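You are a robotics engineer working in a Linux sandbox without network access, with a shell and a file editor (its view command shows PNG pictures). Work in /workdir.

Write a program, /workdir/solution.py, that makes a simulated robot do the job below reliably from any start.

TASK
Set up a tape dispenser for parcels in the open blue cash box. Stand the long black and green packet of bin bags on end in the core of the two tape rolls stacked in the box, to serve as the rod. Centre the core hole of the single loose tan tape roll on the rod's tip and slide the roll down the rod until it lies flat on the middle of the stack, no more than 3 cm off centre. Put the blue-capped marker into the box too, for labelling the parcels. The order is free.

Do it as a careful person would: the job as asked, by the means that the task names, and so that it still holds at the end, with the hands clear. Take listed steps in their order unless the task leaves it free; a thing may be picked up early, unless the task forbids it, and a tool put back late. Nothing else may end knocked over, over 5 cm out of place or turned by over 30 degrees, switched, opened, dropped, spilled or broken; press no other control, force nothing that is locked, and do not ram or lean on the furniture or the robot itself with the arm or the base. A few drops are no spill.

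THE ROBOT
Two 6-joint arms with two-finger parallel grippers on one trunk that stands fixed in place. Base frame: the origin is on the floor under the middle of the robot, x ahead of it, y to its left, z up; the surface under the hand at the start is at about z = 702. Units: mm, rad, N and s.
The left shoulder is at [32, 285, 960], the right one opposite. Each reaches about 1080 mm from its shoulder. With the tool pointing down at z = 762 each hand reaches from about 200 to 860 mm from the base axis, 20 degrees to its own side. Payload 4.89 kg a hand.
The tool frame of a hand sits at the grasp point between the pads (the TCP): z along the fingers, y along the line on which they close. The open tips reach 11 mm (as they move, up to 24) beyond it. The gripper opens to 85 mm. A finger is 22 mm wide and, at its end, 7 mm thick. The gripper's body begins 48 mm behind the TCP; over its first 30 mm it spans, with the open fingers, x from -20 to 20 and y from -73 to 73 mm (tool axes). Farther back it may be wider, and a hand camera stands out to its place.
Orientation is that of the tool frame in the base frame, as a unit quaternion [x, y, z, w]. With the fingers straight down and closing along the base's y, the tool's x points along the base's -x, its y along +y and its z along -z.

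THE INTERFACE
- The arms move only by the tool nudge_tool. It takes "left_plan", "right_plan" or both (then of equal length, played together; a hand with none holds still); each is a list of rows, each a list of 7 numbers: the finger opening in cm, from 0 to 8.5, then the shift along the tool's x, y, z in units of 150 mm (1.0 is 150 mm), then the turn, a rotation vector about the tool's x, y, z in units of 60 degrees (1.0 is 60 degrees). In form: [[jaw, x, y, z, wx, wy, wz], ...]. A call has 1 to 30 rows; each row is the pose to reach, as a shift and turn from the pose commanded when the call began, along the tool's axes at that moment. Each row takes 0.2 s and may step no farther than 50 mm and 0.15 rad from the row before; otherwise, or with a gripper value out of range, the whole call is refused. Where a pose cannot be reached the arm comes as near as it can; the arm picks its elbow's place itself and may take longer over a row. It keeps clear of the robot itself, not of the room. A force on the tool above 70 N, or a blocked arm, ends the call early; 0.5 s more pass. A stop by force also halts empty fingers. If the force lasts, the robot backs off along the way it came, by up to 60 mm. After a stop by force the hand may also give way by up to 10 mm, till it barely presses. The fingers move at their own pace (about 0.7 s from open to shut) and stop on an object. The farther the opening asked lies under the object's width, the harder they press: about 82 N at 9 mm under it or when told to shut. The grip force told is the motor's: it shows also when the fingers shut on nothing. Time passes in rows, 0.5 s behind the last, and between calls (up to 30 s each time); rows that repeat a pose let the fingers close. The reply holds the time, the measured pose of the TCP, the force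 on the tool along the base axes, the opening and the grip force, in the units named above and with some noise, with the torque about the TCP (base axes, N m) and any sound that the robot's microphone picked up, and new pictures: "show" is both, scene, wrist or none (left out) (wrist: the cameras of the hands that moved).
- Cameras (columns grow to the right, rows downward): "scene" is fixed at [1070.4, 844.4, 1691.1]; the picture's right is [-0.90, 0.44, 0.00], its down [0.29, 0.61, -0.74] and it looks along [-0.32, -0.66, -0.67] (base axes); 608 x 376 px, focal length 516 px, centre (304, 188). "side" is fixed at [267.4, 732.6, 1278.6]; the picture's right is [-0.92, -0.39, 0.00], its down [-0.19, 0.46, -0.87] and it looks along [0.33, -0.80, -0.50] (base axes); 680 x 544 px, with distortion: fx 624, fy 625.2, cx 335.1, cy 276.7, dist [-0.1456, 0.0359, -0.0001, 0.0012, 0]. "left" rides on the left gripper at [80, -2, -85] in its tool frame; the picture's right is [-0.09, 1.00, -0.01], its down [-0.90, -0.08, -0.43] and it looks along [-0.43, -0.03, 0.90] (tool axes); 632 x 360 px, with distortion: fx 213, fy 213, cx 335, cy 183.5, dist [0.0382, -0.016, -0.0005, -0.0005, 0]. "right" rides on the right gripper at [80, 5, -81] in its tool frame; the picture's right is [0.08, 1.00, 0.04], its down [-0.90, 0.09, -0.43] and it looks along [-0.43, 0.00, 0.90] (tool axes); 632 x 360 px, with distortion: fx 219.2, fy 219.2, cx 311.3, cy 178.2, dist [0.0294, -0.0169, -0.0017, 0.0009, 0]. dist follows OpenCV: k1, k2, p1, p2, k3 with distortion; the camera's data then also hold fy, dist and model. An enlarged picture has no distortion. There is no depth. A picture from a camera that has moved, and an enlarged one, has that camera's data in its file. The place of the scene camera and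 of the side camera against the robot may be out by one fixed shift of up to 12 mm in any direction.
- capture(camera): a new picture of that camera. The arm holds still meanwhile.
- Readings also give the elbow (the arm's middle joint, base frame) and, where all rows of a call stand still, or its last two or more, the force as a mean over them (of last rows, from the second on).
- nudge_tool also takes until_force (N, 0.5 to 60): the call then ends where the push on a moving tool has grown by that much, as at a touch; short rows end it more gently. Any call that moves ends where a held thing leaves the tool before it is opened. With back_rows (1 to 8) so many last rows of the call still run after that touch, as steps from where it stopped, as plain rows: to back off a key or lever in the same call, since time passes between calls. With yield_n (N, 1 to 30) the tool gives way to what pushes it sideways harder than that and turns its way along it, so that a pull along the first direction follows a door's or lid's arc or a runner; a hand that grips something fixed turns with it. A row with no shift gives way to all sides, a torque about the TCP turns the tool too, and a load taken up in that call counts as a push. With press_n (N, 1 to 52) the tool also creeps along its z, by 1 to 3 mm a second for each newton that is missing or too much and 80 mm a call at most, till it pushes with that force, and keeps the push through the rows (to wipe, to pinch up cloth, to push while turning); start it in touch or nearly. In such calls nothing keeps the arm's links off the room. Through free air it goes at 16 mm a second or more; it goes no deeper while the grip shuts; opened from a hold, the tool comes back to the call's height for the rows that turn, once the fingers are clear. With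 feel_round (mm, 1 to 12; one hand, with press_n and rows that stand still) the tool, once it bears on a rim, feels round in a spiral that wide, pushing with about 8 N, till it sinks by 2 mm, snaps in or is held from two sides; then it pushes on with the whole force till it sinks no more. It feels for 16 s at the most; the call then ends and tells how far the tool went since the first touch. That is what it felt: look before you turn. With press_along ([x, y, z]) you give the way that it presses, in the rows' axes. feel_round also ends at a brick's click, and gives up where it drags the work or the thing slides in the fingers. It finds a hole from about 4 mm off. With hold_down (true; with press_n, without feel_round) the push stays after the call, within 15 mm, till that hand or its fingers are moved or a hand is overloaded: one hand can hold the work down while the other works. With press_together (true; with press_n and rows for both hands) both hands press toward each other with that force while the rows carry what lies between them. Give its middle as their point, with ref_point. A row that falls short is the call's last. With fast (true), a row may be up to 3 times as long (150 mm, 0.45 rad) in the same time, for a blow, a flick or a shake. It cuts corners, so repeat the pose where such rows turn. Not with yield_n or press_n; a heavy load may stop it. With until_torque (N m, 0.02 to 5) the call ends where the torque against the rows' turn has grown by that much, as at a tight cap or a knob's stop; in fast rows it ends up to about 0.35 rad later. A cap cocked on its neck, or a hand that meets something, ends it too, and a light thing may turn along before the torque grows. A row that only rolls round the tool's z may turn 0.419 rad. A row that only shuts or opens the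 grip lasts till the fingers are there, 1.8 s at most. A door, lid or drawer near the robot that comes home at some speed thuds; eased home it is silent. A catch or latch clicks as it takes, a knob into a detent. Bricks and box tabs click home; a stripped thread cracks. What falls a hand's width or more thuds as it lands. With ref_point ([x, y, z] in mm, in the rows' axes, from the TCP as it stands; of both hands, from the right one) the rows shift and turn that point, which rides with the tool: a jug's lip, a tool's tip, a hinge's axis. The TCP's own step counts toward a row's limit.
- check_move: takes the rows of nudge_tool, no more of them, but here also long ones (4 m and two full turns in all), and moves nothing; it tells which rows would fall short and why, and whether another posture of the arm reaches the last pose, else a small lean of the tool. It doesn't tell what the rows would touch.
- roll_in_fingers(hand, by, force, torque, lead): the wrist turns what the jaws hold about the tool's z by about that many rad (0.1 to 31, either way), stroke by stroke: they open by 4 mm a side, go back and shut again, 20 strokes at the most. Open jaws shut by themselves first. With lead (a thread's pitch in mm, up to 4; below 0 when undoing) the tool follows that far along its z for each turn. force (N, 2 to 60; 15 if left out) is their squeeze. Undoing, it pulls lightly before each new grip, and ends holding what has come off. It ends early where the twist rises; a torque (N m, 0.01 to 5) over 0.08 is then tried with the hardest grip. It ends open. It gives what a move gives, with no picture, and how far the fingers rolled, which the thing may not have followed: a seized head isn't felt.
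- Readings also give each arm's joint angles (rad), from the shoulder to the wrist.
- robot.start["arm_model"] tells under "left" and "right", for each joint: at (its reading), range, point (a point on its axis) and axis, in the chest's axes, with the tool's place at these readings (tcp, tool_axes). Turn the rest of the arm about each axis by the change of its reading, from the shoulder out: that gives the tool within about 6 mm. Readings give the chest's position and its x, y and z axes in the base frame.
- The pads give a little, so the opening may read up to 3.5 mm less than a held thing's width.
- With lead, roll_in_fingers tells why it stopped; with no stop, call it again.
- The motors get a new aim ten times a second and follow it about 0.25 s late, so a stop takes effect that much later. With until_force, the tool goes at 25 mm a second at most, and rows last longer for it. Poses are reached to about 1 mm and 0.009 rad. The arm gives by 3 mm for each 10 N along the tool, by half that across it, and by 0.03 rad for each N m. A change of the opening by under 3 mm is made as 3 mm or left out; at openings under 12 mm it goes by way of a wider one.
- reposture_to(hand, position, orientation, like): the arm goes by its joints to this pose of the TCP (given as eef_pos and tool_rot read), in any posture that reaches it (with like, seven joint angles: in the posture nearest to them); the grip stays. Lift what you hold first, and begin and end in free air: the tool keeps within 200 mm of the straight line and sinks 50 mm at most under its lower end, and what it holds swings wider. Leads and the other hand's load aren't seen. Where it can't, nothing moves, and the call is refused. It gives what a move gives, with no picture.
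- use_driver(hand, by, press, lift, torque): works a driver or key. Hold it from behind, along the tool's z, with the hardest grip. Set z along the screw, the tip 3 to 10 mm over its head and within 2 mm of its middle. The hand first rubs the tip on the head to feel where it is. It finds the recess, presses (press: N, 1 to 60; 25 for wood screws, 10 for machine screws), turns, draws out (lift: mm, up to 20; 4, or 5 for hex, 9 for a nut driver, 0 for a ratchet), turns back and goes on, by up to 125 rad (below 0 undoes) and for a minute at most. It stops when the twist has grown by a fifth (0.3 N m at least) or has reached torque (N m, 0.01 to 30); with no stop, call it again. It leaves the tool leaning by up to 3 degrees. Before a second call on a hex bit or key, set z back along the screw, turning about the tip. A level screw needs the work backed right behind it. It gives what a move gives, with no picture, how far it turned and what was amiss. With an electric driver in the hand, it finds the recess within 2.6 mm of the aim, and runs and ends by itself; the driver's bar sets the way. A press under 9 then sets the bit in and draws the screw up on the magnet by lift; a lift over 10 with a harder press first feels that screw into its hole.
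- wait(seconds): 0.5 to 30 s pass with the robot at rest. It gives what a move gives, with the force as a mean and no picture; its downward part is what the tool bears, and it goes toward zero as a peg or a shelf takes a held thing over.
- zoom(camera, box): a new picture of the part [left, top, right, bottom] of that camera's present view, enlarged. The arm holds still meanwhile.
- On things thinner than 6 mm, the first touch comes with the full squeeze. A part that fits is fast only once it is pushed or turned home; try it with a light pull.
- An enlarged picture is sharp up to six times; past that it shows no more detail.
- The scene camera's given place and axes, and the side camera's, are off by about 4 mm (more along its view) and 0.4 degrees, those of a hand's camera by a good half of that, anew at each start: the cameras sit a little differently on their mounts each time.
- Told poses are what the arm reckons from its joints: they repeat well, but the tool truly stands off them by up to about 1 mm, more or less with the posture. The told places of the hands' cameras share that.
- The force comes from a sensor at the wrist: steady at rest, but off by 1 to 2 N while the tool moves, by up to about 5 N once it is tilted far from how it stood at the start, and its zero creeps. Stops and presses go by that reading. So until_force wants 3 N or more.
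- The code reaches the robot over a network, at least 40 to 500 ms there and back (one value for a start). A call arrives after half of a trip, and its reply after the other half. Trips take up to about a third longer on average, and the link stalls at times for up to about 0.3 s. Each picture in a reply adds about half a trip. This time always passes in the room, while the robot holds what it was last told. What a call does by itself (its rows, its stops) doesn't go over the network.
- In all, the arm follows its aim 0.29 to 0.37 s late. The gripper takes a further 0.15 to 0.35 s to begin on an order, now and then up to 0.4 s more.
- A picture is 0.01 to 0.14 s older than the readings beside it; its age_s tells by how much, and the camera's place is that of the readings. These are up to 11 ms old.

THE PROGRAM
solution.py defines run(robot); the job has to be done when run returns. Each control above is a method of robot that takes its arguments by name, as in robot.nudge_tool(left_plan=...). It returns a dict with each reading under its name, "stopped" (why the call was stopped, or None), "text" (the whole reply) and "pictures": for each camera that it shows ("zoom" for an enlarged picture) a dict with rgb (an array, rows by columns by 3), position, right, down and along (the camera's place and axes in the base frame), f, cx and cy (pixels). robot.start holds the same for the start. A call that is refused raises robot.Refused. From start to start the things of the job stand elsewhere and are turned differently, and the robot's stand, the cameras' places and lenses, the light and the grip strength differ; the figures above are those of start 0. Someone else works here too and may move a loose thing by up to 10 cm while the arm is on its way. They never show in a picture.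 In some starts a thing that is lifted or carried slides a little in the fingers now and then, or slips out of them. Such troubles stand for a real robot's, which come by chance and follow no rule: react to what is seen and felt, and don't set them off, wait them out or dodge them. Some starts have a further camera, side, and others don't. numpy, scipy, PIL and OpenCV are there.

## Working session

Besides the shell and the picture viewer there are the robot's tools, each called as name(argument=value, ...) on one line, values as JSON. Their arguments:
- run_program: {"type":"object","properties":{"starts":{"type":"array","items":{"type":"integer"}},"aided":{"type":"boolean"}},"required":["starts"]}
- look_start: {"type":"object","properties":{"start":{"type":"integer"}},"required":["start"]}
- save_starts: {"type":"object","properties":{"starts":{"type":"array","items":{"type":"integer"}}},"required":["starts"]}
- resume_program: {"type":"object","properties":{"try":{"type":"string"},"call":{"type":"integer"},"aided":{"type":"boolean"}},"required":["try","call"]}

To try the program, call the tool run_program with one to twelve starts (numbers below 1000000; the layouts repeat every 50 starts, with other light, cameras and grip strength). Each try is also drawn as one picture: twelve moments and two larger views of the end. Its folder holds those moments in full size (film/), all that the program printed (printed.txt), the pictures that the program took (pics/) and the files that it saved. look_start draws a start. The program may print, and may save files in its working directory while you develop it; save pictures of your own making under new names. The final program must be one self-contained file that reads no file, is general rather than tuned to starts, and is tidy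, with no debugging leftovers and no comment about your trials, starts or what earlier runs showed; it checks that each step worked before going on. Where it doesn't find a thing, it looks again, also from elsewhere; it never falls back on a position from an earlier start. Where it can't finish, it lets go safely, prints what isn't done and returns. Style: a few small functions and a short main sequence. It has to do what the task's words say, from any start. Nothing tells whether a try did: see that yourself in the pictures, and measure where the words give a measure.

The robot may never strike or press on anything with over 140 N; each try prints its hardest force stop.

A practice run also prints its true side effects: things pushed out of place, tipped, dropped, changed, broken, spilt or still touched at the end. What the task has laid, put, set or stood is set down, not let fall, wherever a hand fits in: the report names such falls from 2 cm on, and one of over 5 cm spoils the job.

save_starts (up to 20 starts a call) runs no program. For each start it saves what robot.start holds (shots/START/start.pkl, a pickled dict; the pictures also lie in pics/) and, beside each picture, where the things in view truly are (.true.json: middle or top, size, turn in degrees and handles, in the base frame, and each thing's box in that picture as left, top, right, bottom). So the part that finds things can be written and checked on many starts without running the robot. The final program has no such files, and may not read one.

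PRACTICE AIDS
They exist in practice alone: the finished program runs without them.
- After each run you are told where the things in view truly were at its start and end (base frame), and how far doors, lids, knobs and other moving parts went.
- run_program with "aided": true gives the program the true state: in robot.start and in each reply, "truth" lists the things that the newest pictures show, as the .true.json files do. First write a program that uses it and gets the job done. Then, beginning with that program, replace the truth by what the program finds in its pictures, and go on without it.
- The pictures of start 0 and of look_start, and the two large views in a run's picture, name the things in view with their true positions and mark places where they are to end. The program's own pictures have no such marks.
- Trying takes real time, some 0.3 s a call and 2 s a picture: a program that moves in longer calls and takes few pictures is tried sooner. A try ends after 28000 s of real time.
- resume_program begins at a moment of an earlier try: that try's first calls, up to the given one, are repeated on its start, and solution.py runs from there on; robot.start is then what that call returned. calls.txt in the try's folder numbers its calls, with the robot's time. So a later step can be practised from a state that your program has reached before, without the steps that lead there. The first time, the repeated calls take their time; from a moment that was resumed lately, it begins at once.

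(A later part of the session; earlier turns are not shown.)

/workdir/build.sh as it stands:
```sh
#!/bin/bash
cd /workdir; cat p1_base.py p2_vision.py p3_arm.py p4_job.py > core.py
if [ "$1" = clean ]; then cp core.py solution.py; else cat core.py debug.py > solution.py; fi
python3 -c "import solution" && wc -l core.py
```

run_program(starts=[126,176,120,123,131,133], aided=true)

```text
start 126: the program ran to its end; ended at 275 s after 173 calls; force stops 0; side effects: none; picture: runs/038_start126/film.png
truly, at the start (base frame, mm): roll of bin bags middle [788.0, -71.0, 735.0], turned -92.0 degrees; cash box middle [666.0, 76.0, 737.0], turned -93.0 degrees; spare roll of tape middle [682.0, -531.0, 738.0], turned -80.0 degrees; spare roll of tape middle [675.0, 75.0, 799.0], turned 87.0 degrees; marker pen middle [671.0, 248.0, 716.0], turned -48.0 degrees; cash box's lid middle [794.0, 69.0, 841.0], turned to 105.0 degrees (shut 0.0, open 105.0); roll of packing tape middle [675.0, 75.0, 741.0], turned 87.0 degrees; cash box's key middle [586.0, 73.0, 741.0], turned to -0.0 degrees (shut 0.0, open 90.0); marker's cap middle [634.0, 290.0, 717.0], turned -48.0 degrees; stapler arm middle [635.0, 372.0, 753.0], turned to -0.0 degrees (shut 0.0, open 9.0); stapler middle [636.0, 373.0, 726.0], turned -157.0 degrees
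truly, at the end (base frame, mm): roll of bin bags middle [685.0, 75.0, 806.0], turned 178.0 degrees; cash box middle [666.0, 76.0, 737.0], turned -93.0 degrees; spare roll of tape middle [682.0, 75.0, 857.0], turned -79.0 degrees; spare roll of tape middle [677.0, 75.0, 799.0], turned 87.0 degrees; marker pen middle [676.0, 136.0, 719.0], turned -93.0 degrees; cash box's lid middle [793.0, 69.0, 841.0], turned to 105.0 degrees (shut 0.0, open 105.0); roll of packing tape middle [674.0, 75.0, 741.0], turned 87.0 degrees; cash box's key middle [585.0, 73.0, 741.0], turned to -0.0 degrees (shut 0.0, open 90.0); marker's cap middle [620.0, 140.0, 719.0], turned -93.0 degrees; stapler arm middle [635.0, 372.0, 753.0], turned to -0.0 degrees (shut 0.0, open 9.0); stapler middle [636.0, 373.0, 726.0], turned -157.0 degrees; striped scarf middle [1052.0, -317.0, 855.0], its own corners [[892.0, -313.0, 829.0], [979.0, -175.0, 819.0], [979.0, -173.0, 835.0], [887.0, -312.0, 850.0]], 26% lying open
truly, parts that move: cash box's lid turns from 0 (shut) to 105 (open) degrees: 105 at the start, 105 to 105 on the way, 105 at the end; cash box's key turns from 0 (shut) to 90 (open) degrees: -0 at the start, -0 to -0 on the way, -0 at the end; stapler arm turns from 0 (shut) to 9 (open) degrees: -0 at the start, -0 to -0 on the way, -0 at the end
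Setback: the packet had to be brought into the open first

start 176: the program ran to its end; ended at 421 s after 219 calls; force stops 0; side effects: none; picture: runs/038_start176/film.png
truly, at the start (base frame, mm): roll of bin bags middle [788.0, -71.0, 735.0], turned -92.0 degrees; cash box middle [666.0, 76.0, 737.0], turned -93.0 degrees; spare roll of tape middle [682.0, -531.0, 738.0], turned -80.0 degrees; spare roll of tape middle [675.0, 75.0, 799.0], turned 87.0 degrees; marker pen middle [671.0, 248.0, 716.0], turned -48.0 degrees; cash box's lid middle [794.0, 69.0, 841.0], turned to 105.0 degrees (shut 0.0, open 105.0); cash box's key middle [586.0, 73.0, 741.0], turned to -0.0 degrees (shut 0.0, open 90.0); roll of packing tape middle [675.0, 75.0, 741.0], turned 87.0 degrees; marker's cap middle [634.0, 290.0, 717.0], turned -48.0 degrees; stapler arm middle [635.0, 372.0, 753.0], turned to -0.0 degrees (shut 0.0, open 9.0); stapler middle [636.0, 373.0, 726.0], turned -157.0 degrees
truly, at the end (base frame, mm): roll of bin bags middle [681.0, 67.0, 806.0], turned 127.0 degrees; cash box middle [665.0, 76.0, 737.0], turned -93.0 degrees; spare roll of tape middle [675.0, 65.0, 857.0], turned -80.0 degrees; spare roll of tape middle [677.0, 73.0, 799.0], turned 87.0 degrees; marker pen middle [674.0, 140.0, 719.0], turned -92.0 degrees; cash box's lid middle [793.0, 68.0, 841.0], turned to 105.0 degrees (shut 0.0, open 105.0); roll of packing tape middle [674.0, 75.0, 741.0], turned 87.0 degrees; cash box's key middle [585.0, 73.0, 741.0], turned to -0.0 degrees (shut 0.0, open 90.0); marker's cap middle [617.0, 143.0, 719.0], turned -92.0 degrees; stapler arm middle [635.0, 372.0, 753.0], turned to -0.0 degrees (shut 0.0, open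 9.0); stapler middle [636.0, 373.0, 726.0], turned -157.0 degrees; striped scarf middle [1052.0, -317.0, 855.0], its own corners [[892.0, -313.0, 829.0], [979.0, -175.0, 819.0], [979.0, -173.0, 835.0], [887.0, -312.0, 850.0]], 26% lying open
truly, parts that move: cash box's lid turns from 0 (shut) to 105 (open) degrees: 105 at the start, 105 to 105 on the way, 105 at the end; cash box's key turns from 0 (shut) to 90 (open) degrees: -0 at the start, -0 to -0 on the way, -0 at the end; stapler arm turns from 0 (shut) to 9 (open) degrees: -0 at the start, -0 to -0 on the way, -0 at the end
Setback: the load slipped out of the fingers
Setback: the packet had to be brought into the open first
Setback: the load slipped out of the fingers

start 120: the program ran to its end; ended at 249 s after 146 calls; force stops 0; side effects: none; picture: runs/038_start120/film.png
truly, at the start (base frame, mm): roll of bin bags middle [559.0, -80.0, 732.0], turned 1.0 degrees; cash box middle [637.0, 93.0, 734.0], turned -97.0 degrees; spare roll of tape middle [700.0, -560.0, 735.0], turned 174.0 degrees; spare roll of tape middle [646.0, 92.0, 796.0], turned 83.0 degrees; marker pen middle [661.0, 272.0, 712.0], turned -53.0 degrees; cash box's key middle [556.0, 96.0, 738.0], turned to -0.0 degrees (shut 0.0, open 90.0); roll of packing tape middle [646.0, 92.0, 738.0], turned 83.0 degrees; cash box's lid middle [766.0, 78.0, 839.0], turned to 105.0 degrees (shut 0.0, open 105.0); marker's cap middle [626.0, 317.0, 713.0], turned -53.0 degrees; stapler arm middle [618.0, 450.0, 749.0], turned to -0.0 degrees (shut 0.0, open 9.0); stapler middle [620.0, 450.0, 723.0], turned 174.0 degrees
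truly, at the end (base frame, mm): roll of bin bags middle [650.0, 98.0, 804.0], turned 56.0 degrees; cash box middle [637.0, 93.0, 734.0], turned -97.0 degrees; spare roll of tape middle [645.0, 100.0, 854.0], turned 174.0 degrees; spare roll of tape middle [647.0, 93.0, 796.0], turned 83.0 degrees; marker pen middle [652.0, 153.0, 715.0], turned -96.0 degrees; cash box's lid middle [766.0, 78.0, 839.0], turned to 105.0 degrees (shut 0.0, open 105.0); roll of packing tape middle [646.0, 92.0, 738.0], turned 83.0 degrees; cash box's key middle [556.0, 96.0, 738.0], turned to -0.0 degrees (shut 0.0, open 90.0); marker's cap middle [595.0, 160.0, 715.0], turned -96.0 degrees; striped scarf middle [1002.0, -316.0, 851.0], its own corners [[843.0, -302.0, 825.0], [939.0, -170.0, 815.0], [939.0, -168.0, 831.0], [839.0, -301.0, 846.0]], 26% lying open; folded pyjama trousers middle [984.0, -333.0, 810.0]; clear plastic bag middle [1009.0, -342.0, 797.0]; stapler arm middle [618.0, 450.0, 749.0], turned to -0.0 degrees (shut 0.0, open 9.0); folded vest middle [1011.0, -336.0, 836.0]; folded joggers middle [993.0, -331.0, 781.0]
truly, parts that move: cash box's key turns from 0 (shut) to 90 (open) degrees: -0 at the start, -0 to -0 on the way, -0 at the end; cash box's lid turns from 0 (shut) to 105 (open) degrees: 105 at the start, 105 to 105 on the way, 105 at the end; stapler arm turns from 0 (shut) to 9 (open) degrees: -0 at the start, -0 to -0 on the way, -0 at the end
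Setback: the packet has been moved

start 123: the program ran to its end; ended at 291 s after 150 calls; force stops 0; side effects: none; picture: runs/038_start123/film.png
truly, at the start (base frame, mm): roll of bin bags middle [595.0, -167.0, 716.0], turned 174.0 degrees; cash box middle [680.0, 35.0, 717.0], turned -96.0 degrees; spare roll of tape middle [628.0, -408.0, 720.0], turned 112.0 degrees; spare roll of tape middle [688.0, 34.0, 781.0], turned 84.0 degrees; marker pen middle [698.0, 209.0, 697.0], turned -53.0 degrees; stapler arm middle [683.0, 349.0, 733.0], turned to -0.0 degrees (shut 0.0, open 9.0); marker's cap middle [664.0, 251.0, 698.0], turned -53.0 degrees; stapler middle [685.0, 349.0, 707.0], turned 178.0 degrees; cash box's key middle [603.0, 37.0, 722.0], turned to -0.0 degrees (shut 0.0, open 90.0); roll of packing tape middle [688.0, 34.0, 723.0], turned 84.0 degrees; cash box's lid middle [802.0, 22.0, 817.0], turned to 105.0 degrees (shut 0.0, open 105.0)
truly, at the end (base frame, mm): roll of bin bags middle [700.0, 31.0, 784.0], turned 178.0 degrees; cash box middle [680.0, 35.0, 717.0], turned -96.0 degrees; spare roll of tape middle [696.0, 28.0, 839.0], turned 116.0 degrees; spare roll of tape middle [693.0, 33.0, 781.0], turned 84.0 degrees; marker pen middle [687.0, 97.0, 700.0], turned -97.0 degrees; cash box's lid middle [802.0, 22.0, 817.0], turned to 105.0 degrees (shut 0.0, open 105.0); roll of packing tape middle [688.0, 34.0, 723.0], turned 84.0 degrees; cash box's key middle [603.0, 37.0, 722.0], turned to -0.0 degrees (shut 0.0, open 90.0); marker's cap middle [633.0, 104.0, 700.0], turned -97.0 degrees; stapler arm middle [683.0, 349.0, 733.0], turned to -0.0 degrees (shut 0.0, open 9.0); striped scarf middle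 [1042.0, -380.0, 836.0], its own corners [[882.0, -366.0, 810.0], [978.0, -233.0, 801.0], [977.0, -232.0, 816.0], [878.0, -365.0, 832.0]], 26% lying open; folded pyjama trousers middle [1023.0, -397.0, 796.0]; stapler middle [685.0, 349.0, 707.0], turned 178.0 degrees; clear plastic bag middle [1048.0, -405.0, 782.0]; folded vest middle [1051.0, -400.0, 821.0]; folded joggers middle [1032.0, -395.0, 766.0]
truly, parts that move: stapler arm turns from 0 (shut) to 9 (open) degrees: -0 at the start, -0 to -0 on the way, -0 at the end; cash box's key turns from 0 (shut) to 90 (open) degrees: -0 at the start, -0 to -0 on the way, -0 at the end; cash box's lid turns from 0 (shut) to 105 (open) degrees: 105 at the start, 105 to 105 on the way, 105 at the end
Setback: the load slipped out of the fingers

start 131: the program ran to its end; ended at 209 s after 130 calls; force stops 0; side effects: none; picture: runs/038_start131/film.png
truly, at the start (base frame, mm): roll of bin bags middle [691.0, -184.0, 734.0], turned -33.0 degrees; cash box middle [627.0, 212.0, 735.0], turned -89.0 degrees; spare roll of tape middle [505.0, -195.0, 737.0], turned -33.0 degrees; spare roll of tape middle [635.0, 212.0, 798.0], turned 91.0 degrees; marker pen middle [620.0, 385.0, 715.0], turned -44.0 degrees; cash box's lid middle [752.0, 214.0, 837.0], turned to 105.0 degrees (shut 0.0, open 105.0); roll of packing tape middle [635.0, 212.0, 740.0], turned 91.0 degrees; cash box's key middle [549.0, 203.0, 739.0], turned to -0.0 degrees (shut 0.0, open 90.0); marker's cap middle [580.0, 423.0, 715.0], turned -44.0 degrees; stapler arm middle [562.0, 516.0, 750.0], turned to -0.0 degrees (shut 0.0, open 9.0); stapler middle [563.0, 517.0, 724.0], turned -138.0 degrees
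truly, at the end (base frame, mm): roll of bin bags middle [645.0, 213.0, 803.0], turned 2.0 degrees; cash box middle [627.0, 212.0, 735.0], turned -89.0 degrees; spare roll of tape middle [641.0, 214.0, 856.0], turned -32.0 degrees; spare roll of tape middle [638.0, 212.0, 798.0], turned 91.0 degrees; marker pen middle [632.0, 277.0, 717.0], turned -88.0 degrees; cash box's lid middle [752.0, 214.0, 837.0], turned to 105.0 degrees (shut 0.0, open 105.0); roll of packing tape middle [636.0, 212.0, 740.0], turned 91.0 degrees; cash box's key middle [549.0, 203.0, 739.0], turned to -0.0 degrees (shut 0.0, open 90.0); marker's cap middle [576.0, 276.0, 718.0], turned -88.0 degrees; stapler arm middle [562.0, 516.0, 750.0], turned to -0.0 degrees (shut 0.0, open 9.0); stapler middle [563.0, 517.0, 724.0], turned -138.0 degrees
truly, parts that move: cash box's lid turns from 0 (shut) to 105 (open) degrees: 105 at the start, 105 to 105 on the way, 105 at the end; cash box's key turns from 0 (shut) to 90 (open) degrees: -0 at the start, -0 to -0 on the way, -0 at the end; stapler arm turns from 0 (shut) to 9 (open) degrees: -0 at the start, -0 to -0 on the way, -0 at the end

start 133: the program ran to its end; ended at 232 s after 135 calls; force stops 0; side effects: none; picture: runs/038_start133/film.png
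truly, at the start (base frame, mm): roll of bin bags middle [592.0, -68.0, 727.0], turned -117.0 degrees; cash box middle [698.0, 230.0, 729.0], turned -84.0 degrees; spare roll of tape middle [844.0, -225.0, 731.0], turned -155.0 degrees; spare roll of tape middle [706.0, 231.0, 792.0], turned 96.0 degrees; marker pen middle [677.0, 402.0, 708.0], turned -39.0 degrees; marker's cap middle [634.0, 437.0, 709.0], turned -39.0 degrees; cash box's key middle [620.0, 215.0, 733.0], turned to -0.0 degrees (shut 0.0, open 90.0); stapler arm middle [649.0, 547.0, 744.0], turned to -0.0 degrees (shut 0.0, open 9.0); stapler middle [651.0, 548.0, 718.0], turned -142.0 degrees; roll of packing tape middle [706.0, 231.0, 734.0], turned 96.0 degrees; cash box's lid middle [823.0, 242.0, 831.0], turned to 105.0 degrees (shut 0.0, open 105.0)
truly, at the end (base frame, mm): roll of bin bags middle [717.0, 226.0, 797.0], turned 178.0 degrees; cash box middle [698.0, 230.0, 729.0], turned -84.0 degrees; spare roll of tape middle [712.0, 222.0, 850.0], turned -155.0 degrees; spare roll of tape middle [710.0, 229.0, 792.0], turned 95.0 degrees; marker pen middle [694.0, 289.0, 711.0], turned -84.0 degrees; cash box's lid middle [823.0, 242.0, 831.0], turned to 105.0 degrees (shut 0.0, open 105.0); roll of packing tape middle [707.0, 231.0, 734.0], turned 96.0 degrees; cash box's key middle [620.0, 215.0, 733.0], turned to -0.0 degrees (shut 0.0, open 90.0); marker's cap middle [639.0, 284.0, 711.0], turned -84.0 degrees; stapler arm middle [649.0, 547.0, 744.0], turned to -0.0 degrees (shut 0.0, open 9.0); stapler middle [651.0, 548.0, 718.0], turned -142.0 degrees
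truly, parts that move: cash box's key turns from 0 (shut) to 90 (open) degrees: -0 at the start, -0 to -0 on the way, -0 at the end; stapler arm turns from 0 (shut) to 9 (open) degrees: -0 at the start, -0 to -0 on the way, -0 at the end; cash box's lid turns from 0 (shut) to 105 (open) degrees: 105 at the start, 105 to 105 on the way, 105 at the end
```

```bash
cd /workdir && ./build.sh clean && cp solution.py core_039.py && grep -c -i -e truth -e pickle -e "practice" solution.py
```

```text
858 core.py
0
```

run_program(starts=[40,41,42,43,44,45,46,47,48,49])

```text
start 40: the program ran to its end; ended at 211 s after 130 calls; force stops 0; side effects: none; picture: runs/039_start40/film.png
truly, at the start (base frame, mm): roll of bin bags middle [622.0, -88.0, 722.0], turned 153.0 degrees; cash box middle [674.0, 140.0, 724.0], turned -87.0 degrees; spare roll of tape middle [617.0, -258.0, 725.0], turned -158.0 degrees; spare roll of tape middle [683.0, 140.0, 786.0], turned 93.0 degrees; marker pen middle [667.0, 321.0, 703.0], turned -43.0 degrees; cash box's lid middle [803.0, 147.0, 829.0], turned to 105.0 degrees (shut 0.0, open 105.0); marker's cap middle [624.0, 358.0, 703.0], turned -43.0 degrees; stapler arm middle [604.0, 485.0, 735.0], turned to -0.0 degrees (shut 0.0, open 9.0); roll of packing tape middle [683.0, 140.0, 728.0], turned 93.0 degrees; cash box's key middle [594.0, 128.0, 728.0], turned to -0.0 degrees (shut 0.0, open 90.0); stapler middle [605.0, 486.0, 711.0], turned -173.0 degrees
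truly, at the end (base frame, mm): roll of bin bags middle [695.0, 137.0, 794.0], turned 178.0 degrees; cash box middle [674.0, 140.0, 724.0], turned -87.0 degrees; spare roll of tape middle [694.0, 136.0, 844.0], turned -157.0 degrees; spare roll of tape middle [688.0, 139.0, 786.0], turned 93.0 degrees; marker pen middle [675.0, 199.0, 705.0], turned -86.0 degrees; cash box's lid middle [803.0, 147.0, 829.0], turned to 105.0 degrees (shut 0.0, open 105.0); roll of packing tape middle [683.0, 140.0, 728.0], turned 93.0 degrees; cash box's key middle [594.0, 128.0, 728.0], turned to -0.0 degrees (shut 0.0, open 90.0); marker's cap middle [618.0, 196.0, 706.0], turned -86.0 degrees
truly, parts that move: cash box's lid turns from 0 (shut) to 105 (open) degrees: 105 at the start, 105 to 105 on the way, 105 at the end; stapler arm turns from 0 (shut) to 9 (open) degrees: -0 at the start, -0 to -0 on the way, -0 at the end; cash box's key turns from 0 (shut) to 90 (open) degrees: -0 at the start, -0 to -0 on the way, -0 at the end

start 41: the program ran to its end; ended at 305 s after 189 calls; force stops 0; side effects: none; picture: runs/039_start41/film.png
truly, at the start (base frame, mm): roll of bin bags middle [625.0, -314.0, 731.0], turned -162.0 degrees; cash box middle [660.0, 50.0, 732.0], turned -96.0 degrees; spare roll of tape middle [528.0, -489.0, 733.0], turned -103.0 degrees; spare roll of tape middle [669.0, 49.0, 794.0], turned 84.0 degrees; marker pen middle [677.0, 224.0, 711.0], turned 39.0 degrees; cash box's lid middle [788.0, 38.0, 837.0], turned to 105.0 degrees (shut 0.0, open 105.0); marker's cap middle [641.0, 268.0, 711.0], turned 38.0 degrees; stapler arm middle [713.0, 359.0, 744.0], turned to -0.0 degrees (shut 0.0, open 9.0);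 cash box's key middle [579.0, 51.0, 737.0], turned to -0.0 degrees (shut 0.0, open 90.0); roll of packing tape middle [669.0, 49.0, 736.0], turned 84.0 degrees; stapler middle [714.0, 360.0, 720.0], turned -163.0 degrees
truly, at the end (base frame, mm): roll of bin bags middle [678.0, 49.0, 802.0], turned 178.0 degrees; cash box middle [660.0, 50.0, 732.0], turned -96.0 degrees; spare roll of tape middle [674.0, 48.0, 852.0], turned -101.0 degrees; spare roll of tape middle [673.0, 49.0, 794.0], turned 84.0 degrees; marker pen middle [671.0, 113.0, 714.0], turned 83.0 degrees; cash box's lid middle [788.0, 38.0, 837.0], turned to 105.0 degrees (shut 0.0, open 105.0); roll of packing tape middle [669.0, 49.0, 736.0], turned 84.0 degrees; cash box's key middle [579.0, 51.0, 737.0], turned to -0.0 degrees (shut 0.0, open 90.0); marker's cap middle [615.0, 119.0, 714.0], turned 83.0 degrees; stapler arm middle [713.0, 359.0, 744.0], turned to -0.0 degrees (shut 0.0, open 9.0); stapler middle [714.0, 360.0, 720.0], turned -163.0 degrees; striped scarf middle [1027.0, -360.0, 850.0], its own corners [[868.0, -348.0, 824.0], [961.0, -214.0, 814.0], [961.0, -213.0, 830.0], [863.0, -347.0, 845.0]], 26% lying open; folded pyjama trousers middle [1009.0, -377.0, 809.0]; clear plastic bag middle [1034.0, -385.0, 796.0]; folded vest middle [1037.0, -380.0, 835.0]; folded joggers middle [1018.0, -375.0, 780.0]
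truly, parts that move: cash box's lid turns from 0 (shut) to 105 (open) degrees: 105 at the start, 105 to 105 on the way, 105 at the end; stapler arm turns from 0 (shut) to 9 (open) degrees: -0 at the start, -0 to -0 on the way, -0 at the end; cash box's key turns from 0 (shut) to 90 (open) degrees: -0 at the start, -0 to -0 on the way, -0 at the end
Setback: the load slipped out of the fingers
Setback: the packet has been moved
Setback: the load slipped out of the fingers

start 42: the program ran to its end; ended at 258 s after 179 calls; force stops 0; side effects: none; picture: runs/039_start42/film.png
truly, at the start (base frame, mm): roll of bin bags middle [684.0, -213.0, 721.0], turned -28.0 degrees; cash box middle [633.0, 163.0, 723.0], turned -87.0 degrees; spare roll of tape middle [511.0, -263.0, 725.0], turned -80.0 degrees; spare roll of tape middle [642.0, 164.0, 786.0], turned 93.0 degrees; marker pen middle [620.0, 336.0, 702.0], turned -43.0 degrees; cash box's lid middle [759.0, 171.0, 825.0], turned to 105.0 degrees (shut 0.0, open 105.0); stapler arm middle [619.0, 474.0, 737.0], turned to -0.0 degrees (shut 0.0, open 9.0); marker's cap middle [578.0, 373.0, 703.0], turned -43.0 degrees; roll of packing tape middle [642.0, 164.0, 728.0], turned 93.0 degrees; stapler middle [620.0, 475.0, 712.0], turned -144.0 degrees; cash box's key middle [555.0, 152.0, 727.0], turned to -0.0 degrees (shut 0.0, open 90.0)
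truly, at the end (base frame, mm): roll of bin bags middle [653.0, 163.0, 791.0], turned -2.0 degrees; cash box middle [633.0, 163.0, 723.0], turned -87.0 degrees; spare roll of tape middle [651.0, 165.0, 844.0], turned -79.0 degrees; spare roll of tape middle [645.0, 164.0, 786.0], turned 94.0 degrees; marker pen middle [636.0, 228.0, 705.0], turned 92.0 degrees; cash box's lid middle [759.0, 171.0, 825.0], turned to 105.0 degrees (shut 0.0, open 105.0); roll of packing tape middle [642.0, 164.0, 728.0], turned 94.0 degrees; cash box's key middle [555.0, 152.0, 727.0], turned to -0.0 degrees (shut 0.0, open 90.0); marker's cap middle [580.0, 226.0, 705.0], turned 92.0 degrees; stapler arm middle [619.0, 474.0, 737.0], turned to -0.0 degrees (shut 0.0, open 9.0); stapler middle [620.0, 475.0, 712.0], turned -144.0 degrees
truly, parts that move: cash box's lid turns from 0 (shut) to 105 (open) degrees: 105 at the start, 105 to 105 on the way, 105 at the end; stapler arm turns from 0 (shut) to 9 (open) degrees: -0 at the start, -0 to -0 on the way, -0 at the end; cash box's key turns from 0 (shut) to 90 (open) degrees: -0 at the start, -0 to -0 on the way, -0 at the end
Setback: the marker had to be brought into the open first
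Setback: the load slipped out of the fingers

start 43: the program ran to its end; ended at 291 s after 174 calls; force stops 0; side effects: none; picture: runs/039_start43/film.png
truly, at the start (base frame, mm): roll of bin bags middle [712.0, -158.0, 732.0], turned -105.0 degrees; cash box middle [604.0, 224.0, 733.0], turned -84.0 degrees; spare roll of tape middle [555.0, -510.0, 735.0], turned -135.0 degrees; spare roll of tape middle [612.0, 225.0, 796.0], turned 96.0 degrees; marker pen middle [583.0, 397.0, 713.0], turned -40.0 degrees; cash box's lid middle [727.0, 238.0, 834.0], turned to 105.0 degrees (shut 0.0, open 105.0); cash box's key middle [527.0, 210.0, 738.0], turned to -0.0 degrees (shut 0.0, open 90.0); roll of packing tape middle [612.0, 225.0, 738.0], turned 96.0 degrees; marker's cap middle [541.0, 432.0, 714.0], turned -40.0 degrees; stapler arm middle [580.0, 552.0, 750.0], turned to -0.0 degrees (shut 0.0, open 9.0); stapler middle [582.0, 551.0, 723.0], turned 172.0 degrees
truly, at the end (base frame, mm): roll of bin bags middle [624.0, 224.0, 801.0], turned -1.0 degrees; cash box middle [604.0, 224.0, 733.0], turned -84.0 degrees; spare roll of tape middle [619.0, 225.0, 854.0], turned -133.0 degrees; spare roll of tape middle [615.0, 225.0, 796.0], turned 96.0 degrees; marker pen middle [602.0, 291.0, 716.0], turned 95.0 degrees; cash box's lid middle [727.0, 238.0, 834.0], turned to 105.0 degrees (shut 0.0, open 105.0); roll of packing tape middle [612.0, 225.0, 738.0], turned 96.0 degrees; cash box's key middle [527.0, 210.0, 738.0], turned to -0.0 degrees (shut 0.0, open 90.0); marker's cap middle [547.0, 285.0, 716.0], turned 95.0 degrees; stapler arm middle [580.0, 552.0, 750.0], turned to -0.0 degrees (shut 0.0, open 9.0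)
truly, parts that move: cash box's lid turns from 0 (shut) to 105 (open) degrees: 105 at the start, 105 to 105 on the way, 105 at the end; cash box's key turns from 0 (shut) to 90 (open) degrees: -0 at the start, -0 to -0 on the way, -0 at the end; stapler arm turns from 0 (shut) to 9 (open) degrees: -0 at the start, -0 to -0 on the way, -0 at the end
Setback: the load slipped out of the fingers
Setback: the load slipped out of the fingers

start 44: the program ran to its end; ended at 300 s after 170 calls; force stops 0; side effects: none; picture: runs/039_start44/film.png
truly, at the start (base frame, mm): roll of bin bags middle [619.0, -166.0, 734.0], turned -175.0 degrees; cash box middle [683.0, 150.0, 735.0], turned -94.0 degrees; spare roll of tape middle [693.0, -529.0, 737.0], turned 73.0 degrees; spare roll of tape middle [691.0, 149.0, 798.0], turned 86.0 degrees; marker pen middle [694.0, 327.0, 715.0], turned 19.0 degrees; cash box's lid middle [805.0, 141.0, 835.0], turned to 105.0 degrees (shut 0.0, open 105.0); marker's cap middle [677.0, 378.0, 715.0], turned 18.0 degrees; stapler arm middle [663.0, 488.0, 750.0], turned to -0.0 degrees (shut 0.0, open 9.0); cash box's key middle [606.0, 149.0, 739.0], turned to -0.0 degrees (shut 0.0, open 90.0); roll of packing tape middle [691.0, 149.0, 740.0], turned 86.0 degrees; stapler middle [665.0, 488.0, 725.0], turned 166.0 degrees; striped scarf middle [1062.0, -249.0, 854.0], its own corners [[902.0, -243.0, 828.0], [992.0, -106.0, 818.0], [991.0, -104.0, 834.0], [898.0, -242.0, 849.0]], 26% lying open; folded pyjama trousers middle [1044.0, -267.0, 813.0]; folded vest middle [1072.0, -269.0, 839.0]; clear plastic bag middle [1070.0, -274.0, 800.0]; folded joggers middle [1053.0, -265.0, 784.0]
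truly, at the end (base frame, mm): roll of bin bags middle [699.0, 141.0, 801.0], turned 129.0 degrees; cash box middle [683.0, 150.0, 735.0], turned -94.0 degrees; spare roll of tape middle [692.0, 139.0, 856.0], turned 78.0 degrees; spare roll of tape middle [694.0, 147.0, 798.0], turned 86.0 degrees; marker pen middle [692.0, 216.0, 718.0], turned 85.0 degrees; cash box's lid middle [805.0, 141.0, 835.0], turned to 105.0 degrees (shut 0.0, open 105.0); roll of packing tape middle [691.0, 149.0, 740.0], turned 86.0 degrees; cash box's key middle [606.0, 149.0, 739.0], turned to -0.0 degrees (shut 0.0, open 90.0); marker's cap middle [638.0, 220.0, 718.0], turned 85.0 degrees; stapler arm middle [663.0, 488.0, 750.0], turned to -0.0 degrees (shut 0.0, open 9.0); striped scarf middle [1062.0, -249.0, 854.0], its own corners [[902.0, -243.0, 828.0], [992.0, -106.0, 818.0], [991.0, -104.0, 834.0], [898.0, -242.0, 849.0]], 26% lying open; folded pyjama trousers middle [1044.0, -267.0, 813.0]
truly, parts that move: cash box's lid turns from 0 (shut) to 105 (open) degrees: 105 at the start, 105 to 105 on the way, 105 at the end; stapler arm turns from 0 (shut) to 9 (open) degrees: -0 at the start, -0 to -0 on the way, -0 at the end; cash box's key turns from 0 (shut) to 90 (open) degrees: -0 at the start, -0 to -0 on the way, -0 at the end
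Setback: the load slipped out of the fingers
Setback: the load slipped out of the fingers

start 45: the program ran to its end; ended at 247 s after 154 calls; force stops 0; side effects: none; picture: runs/039_start45/film.png
truly, at the start (base frame, mm): roll of bin bags middle [579.0, -265.0, 729.0], turned 172.0 degrees; cash box middle [628.0, 73.0, 731.0], turned -94.0 degrees; spare roll of tape middle [599.0, -532.0, 733.0], turned -68.0 degrees; spare roll of tape middle [637.0, 73.0, 794.0], turned 86.0 degrees; marker pen middle [640.0, 248.0, 710.0], turned 18.0 degrees; cash box's lid middle [749.0, 65.0, 829.0], turned to 105.0 degrees (shut 0.0, open 105.0); cash box's key middle [552.0, 72.0, 735.0], turned to -0.0 degrees (shut 0.0, open 90.0); roll of packing tape middle [636.0, 73.0, 736.0], turned 86.0 degrees; marker's cap middle [623.0, 299.0, 711.0], turned 18.0 degrees; stapler arm middle [630.0, 382.0, 742.0], turned to -0.0 degrees (shut 0.0, open 9.0); stapler middle [631.0, 382.0, 719.0], turned 151.0 degrees
truly, at the end (base frame, mm): roll of bin bags middle [648.0, 70.0, 796.0], turned 178.0 degrees; cash box middle [628.0, 73.0, 731.0], turned -94.0 degrees; spare roll of tape middle [645.0, 68.0, 852.0], turned -66.0 degrees; spare roll of tape middle [640.0, 71.0, 794.0], turned 87.0 degrees; marker pen middle [635.0, 138.0, 713.0], turned 85.0 degrees; cash box's lid middle [749.0, 65.0, 829.0], turned to 105.0 degrees (shut 0.0, open 105.0); roll of packing tape middle [636.0, 73.0, 736.0], turned 86.0 degrees; cash box's key middle [552.0, 72.0, 735.0], turned to -0.0 degrees (shut 0.0, open 90.0); marker's cap middle [582.0, 142.0, 714.0], turned 85.0 degrees; stapler arm middle [630.0, 382.0, 742.0], turned to -0.0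 degrees (shut 0.0, open 9.0); stapler middle [631.0, 382.0, 719.0], turned 151.0 degrees; striped scarf middle [1008.0, -326.0, 850.0], its own corners [[847.0, -319.0, 824.0], [937.0, -182.0, 814.0], [937.0, -180.0, 830.0], [843.0, -318.0, 845.0]], 26% lying open; folded pyjama trousers middle [990.0, -343.0, 809.0]
truly, parts that move: cash box's lid turns from 0 (shut) to 105 (open) degrees: 105 at the start, 105 to 105 on the way, 105 at the end; cash box's key turns from 0 (shut) to 90 (open) degrees: -0 at the start, -0 to -0 on the way, -0 at the end; stapler arm turns from 0 (shut) to 9 (open) degrees: -0 at the start, -0 to -0 on the way, -0 at the end
Setback: something is in the way

start 46: the program ran to its end; ended at 207 s after 130 calls; force stops 0; side effects: none; picture: runs/039_start46/film.png
truly, at the start (base frame, mm): roll of bin bags middle [571.0, -186.0, 716.0], turned -19.0 degrees; cash box middle [679.0, 86.0, 718.0], turned -94.0 degrees; spare roll of tape middle [655.0, -428.0, 720.0], turned 159.0 degrees; spare roll of tape middle [687.0, 86.0, 781.0], turned 86.0 degrees; marker pen middle [695.0, 265.0, 698.0], turned -5.0 degrees; cash box's lid middle [799.0, 78.0, 816.0], turned to 105.0 degrees (shut 0.0, open 105.0); roll of packing tape middle [687.0, 86.0, 723.0], turned 86.0 degrees; cash box's key middle [603.0, 86.0, 722.0], turned to -0.0 degrees (shut 0.0, open 90.0); marker's cap middle [699.0, 318.0, 698.0], turned -5.0 degrees; stapler arm middle [703.0, 405.0, 732.0], turned to -0.0 degrees (shut 0.0, open 9.0); stapler middle [704.0, 406.0, 707.0], turned -155.0 degrees
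truly, at the end (base frame, mm): roll of bin bags middle [699.0, 84.0, 783.0], turned -2.0 degrees; cash box middle [679.0, 86.0, 718.0], turned -94.0 degrees; spare roll of tape middle [692.0, 84.0, 839.0], turned 167.0 degrees; spare roll of tape middle [690.0, 85.0, 781.0], turned 86.0 degrees; marker pen middle [681.0, 151.0, 700.0], turned 85.0 degrees; cash box's lid middle [799.0, 78.0, 816.0], turned to 105.0 degrees (shut 0.0, open 105.0); roll of packing tape middle [687.0, 86.0, 723.0], turned 86.0 degrees; cash box's key middle [603.0, 86.0, 722.0], turned to -0.0 degrees (shut 0.0, open 90.0); marker's cap middle [628.0, 155.0, 701.0], turned 85.0 degrees; stapler arm middle [703.0, 405.0, 732.0], turned to -0.0 degrees (shut 0.0, open 9.0); stapler middle [704.0, 406.0, 707.0], turned -155.0 degrees; striped scarf middle [1056.0, -314.0, 837.0], its own corners [[896.0, -307.0, 811.0], [987.0, -171.0, 801.0], [986.0, -169.0, 817.0], [892.0, -306.0, 832.0]], 26% lying open; folded pyjama trousers middle [1039.0, -332.0, 796.0]
truly, parts that move: cash box's lid turns from 0 (shut) to 105 (open) degrees: 105 at the start, 105 to 105 on the way, 105 at the end; cash box's key turns from 0 (shut) to 90 (open) degrees: -0 at the start, -0 to -0 on the way, -0 at the end; stapler arm turns from 0 (shut) to 9 (open) degrees: -0 at the start, -0 to -0 on the way, -0 at the end

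start 47: the program ran to its end; ended at 255 s after 150 calls; force stops 0; side effects: none; picture: runs/039_start47/film.png
truly, at the start (base frame, mm): roll of bin bags middle [579.0, -156.0, 716.0], turned -21.0 degrees; cash box middle [604.0, 228.0, 718.0], turned -84.0 degrees; spare roll of tape middle [556.0, -389.0, 720.0], turned 34.0 degrees; spare roll of tape middle [613.0, 229.0, 781.0], turned 96.0 degrees; marker pen middle [582.0, 400.0, 697.0], turned -39.0 degrees; cash box's lid middle [728.0, 242.0, 819.0], turned to 105.0 degrees (shut 0.0, open 105.0); marker's cap middle [539.0, 434.0, 698.0], turned -39.0 degrees; roll of packing tape middle [613.0, 229.0, 723.0], turned 96.0 degrees; cash box's key middle [527.0, 212.0, 722.0], turned to -0.0 degrees (shut 0.0, open 90.0); stapler arm middle [532.0, 536.0, 730.0], turned to -0.0 degrees (shut 0.0, open 9.0); stapler middle [533.0, 535.0, 706.0], turned 153.0 degrees
truly, at the end (base frame, mm): roll of bin bags middle [622.0, 225.0, 785.0], turned 2.0 degrees; cash box middle [604.0, 228.0, 718.0], turned -84.0 degrees; spare roll of tape middle [619.0, 224.0, 839.0], turned 34.0 degrees; spare roll of tape middle [614.0, 228.0, 781.0], turned 96.0 degrees; marker pen middle [599.0, 288.0, 700.0], turned -83.0 degrees; cash box's lid middle [728.0, 242.0, 819.0], turned to 105.0 degrees (shut 0.0, open 105.0); roll of packing tape middle [613.0, 229.0, 723.0], turned 96.0 degrees; cash box's key middle [527.0, 212.0, 722.0], turned to -0.0 degrees (shut 0.0, open 90.0); marker's cap middle [545.0, 282.0, 700.0], turned -83.0 degrees; stapler arm middle [532.0, 536.0, 730.0], turned to -0.0 degrees (shut 0.0, open 9.0)
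truly, parts that move: cash box's lid turns from 0 (shut) to 105 (open) degrees: 105 at the start, 105 to 105 on the way, 105 at the end; cash box's key turns from 0 (shut) to 90 (open) degrees: -0 at the start, -0 to -0 on the way, -0 at the end; stapler arm turns from 0 (shut) to 9 (open) degrees: -0 at the start, -0 to -0 on the way, -0 at the end
Setback: the roll has been moved

start 48: the program ran to its end; ended at 204 s after 130 calls; force stops 0; side effects: none; picture: runs/039_start48/film.png
truly, at the start (base frame, mm): roll of bin bags middle [730.0, -110.0, 726.0], turned -71.0 degrees; cash box middle [652.0, 140.0, 728.0], turned -89.0 degrees; spare roll of tape middle [565.0, -301.0, 730.0], turned 50.0 degrees; spare roll of tape middle [661.0, 140.0, 791.0], turned 91.0 degrees; marker pen middle [646.0, 314.0, 707.0], turned -44.0 degrees; cash box's lid middle [777.0, 142.0, 829.0], turned to 105.0 degrees (shut 0.0, open 105.0); marker's cap middle [607.0, 352.0, 708.0], turned -44.0 degrees; stapler arm middle [572.0, 448.0, 745.0], turned to -0.0 degrees (shut 0.0, open 9.0); roll of packing tape middle [661.0, 140.0, 733.0], turned 91.0 degrees; stapler middle [573.0, 449.0, 718.0], turned -140.0 degrees; cash box's key middle [574.0, 132.0, 732.0], turned to -0.0 degrees (shut 0.0, open 90.0); striped scarf middle [1064.0, -225.0, 846.0], its own corners [[904.0, -232.0, 820.0], [982.0, -88.0, 810.0], [981.0, -86.0, 826.0], [900.0, -231.0, 842.0]], 26% lying open; folded pyjama trousers middle [1048.0, -244.0, 806.0]; folded vest middle [1076.0, -243.0, 831.0]; clear plastic bag middle [1074.0, -249.0, 792.0]; folded joggers middle [1057.0, -241.0, 776.0]
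truly, at the end (base frame, mm): roll of bin bags middle [673.0, 141.0, 795.0], turned 1.0 degrees; cash box middle [652.0, 140.0, 728.0], turned -89.0 degrees; spare roll of tape middle [671.0, 143.0, 849.0], turned 50.0 degrees; spare roll of tape middle [665.0, 141.0, 791.0], turned 91.0 degrees; marker pen middle [656.0, 205.0, 710.0], turned -89.0 degrees; cash box's lid middle [777.0, 142.0, 829.0], turned to 105.0 degrees (shut 0.0, open 105.0); roll of packing tape middle [661.0, 140.0, 733.0], turned 91.0 degrees; cash box's key middle [574.0, 132.0, 732.0], turned to -0.0 degrees (shut 0.0, open 90.0); marker's cap middle [601.0, 205.0, 710.0], turned -89.0 degrees; stapler arm middle [572.0, 448.0, 745.0], turned to -0.0 degrees (shut 0.0, open 9.0); stapler middle [573.0, 449.0, 718.0], turned -140.0 degrees
truly, parts that move: cash box's lid turns from 0 (shut) to 105 (open) degrees: 105 at the start, 105 to 105 on the way, 105 at the end; stapler arm turns from 0 (shut) to 9 (open) degrees: -0 at the start, -0 to -0 on the way, -0 at the end; cash box's key turns from 0 (shut) to 90 (open) degrees: -0 at the start, -0 to -0 on the way, -0 at the end

start 49: the program ran to its end; ended at 396 s after 233 calls; force stops 0; side effects: none; picture: runs/039_start49/film.png
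truly, at the start (base frame, mm): roll of bin bags middle [816.0, -279.0, 733.0], turned 77.0 degrees; cash box middle [713.0, 83.0, 734.0], turned -95.0 degrees; spare roll of tape middle [701.0, -356.0, 737.0], turned 96.0 degrees; spare roll of tape middle [721.0, 82.0, 798.0], turned 85.0 degrees; marker pen middle [726.0, 258.0, 714.0], turned 176.0 degrees; cash box's key middle [638.0, 83.0, 738.0], turned to -0.0 degrees (shut 0.0, open 90.0); roll of packing tape middle [721.0, 82.0, 740.0], turned 85.0 degrees; cash box's lid middle [833.0, 73.0, 832.0], turned to 105.0 degrees (shut 0.0, open 105.0); stapler arm middle [697.0, 399.0, 751.0], turned to -0.0 degrees (shut 0.0, open 9.0); marker's cap middle [730.0, 311.0, 715.0], turned 176.0 degrees
truly, at the end (base frame, mm): roll of bin bags middle [733.0, 82.0, 799.0], turned 3.0 degrees; cash box middle [713.0, 83.0, 734.0], turned -95.0 degrees; spare roll of tape middle [727.0, 84.0, 856.0], turned 108.0 degrees; spare roll of tape middle [725.0, 82.0, 798.0], turned 85.0 degrees; marker pen middle [719.0, 148.0, 717.0], turned -94.0 degrees; cash box's lid middle [833.0, 73.0, 832.0], turned to 105.0 degrees (shut 0.0, open 105.0); roll of packing tape middle [721.0, 82.0, 740.0], turned 85.0 degrees; cash box's key middle [638.0, 83.0, 738.0], turned to -0.0 degrees (shut 0.0, open 90.0); marker's cap middle [667.0, 153.0, 718.0], turned -94.0 degrees; stapler arm middle [697.0, 399.0, 751.0], turned to -0.0 degrees (shut 0.0, open 9.0); striped scarf middle [1086.0, -322.0, 854.0], its own corners [[926.0, -313.0, 828.0], [1018.0, -178.0, 818.0], [1017.0, -176.0, 834.0], [922.0, -312.0, 849.0]], 26% lying open; stapler middle [698.0, 399.0, 725.0], turned -173.0 degrees; folded pyjama trousers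 middle [1068.0, -340.0, 813.0]
truly, parts that move: cash box's key turns from 0 (shut) to 90 (open) degrees: -0 at the start, -0 to -0 on the way, -0 at the end; cash box's lid turns from 0 (shut) to 105 (open) degrees: 105 at the start, 105 to 105 on the way, 105 at the end; stapler arm turns from 0 (shut) to 9 (open) degrees: -0 at the start, -0 to -0 on the way, -0 at the end
Setback: the load slipped out of the fingers
Setback: the packet had to be brought into the open first
Setback: the fingers missed
Setback: the load slipped out of the fingers
```

```bash
cd /workdir && cmp solution.py core_039.py && echo same; wc -l solution.py; python -m py_compile solution.py && echo ok; ls runs | tail -15; grep -nE "open\(|pickle|truth|imwrite|\.save\(" solution.py; ls runs/039_start41
```

```text
same
858 solution.py
ok
038_start123
038_start126
038_start131
038_start133
038_start176
039_start40
039_start41
039_start42
039_start43
039_start44
039_start45
039_start46
039_start47
039_start48
039_start49
calls.txt
film
film.png
pics
printed.txt
solution.py
```

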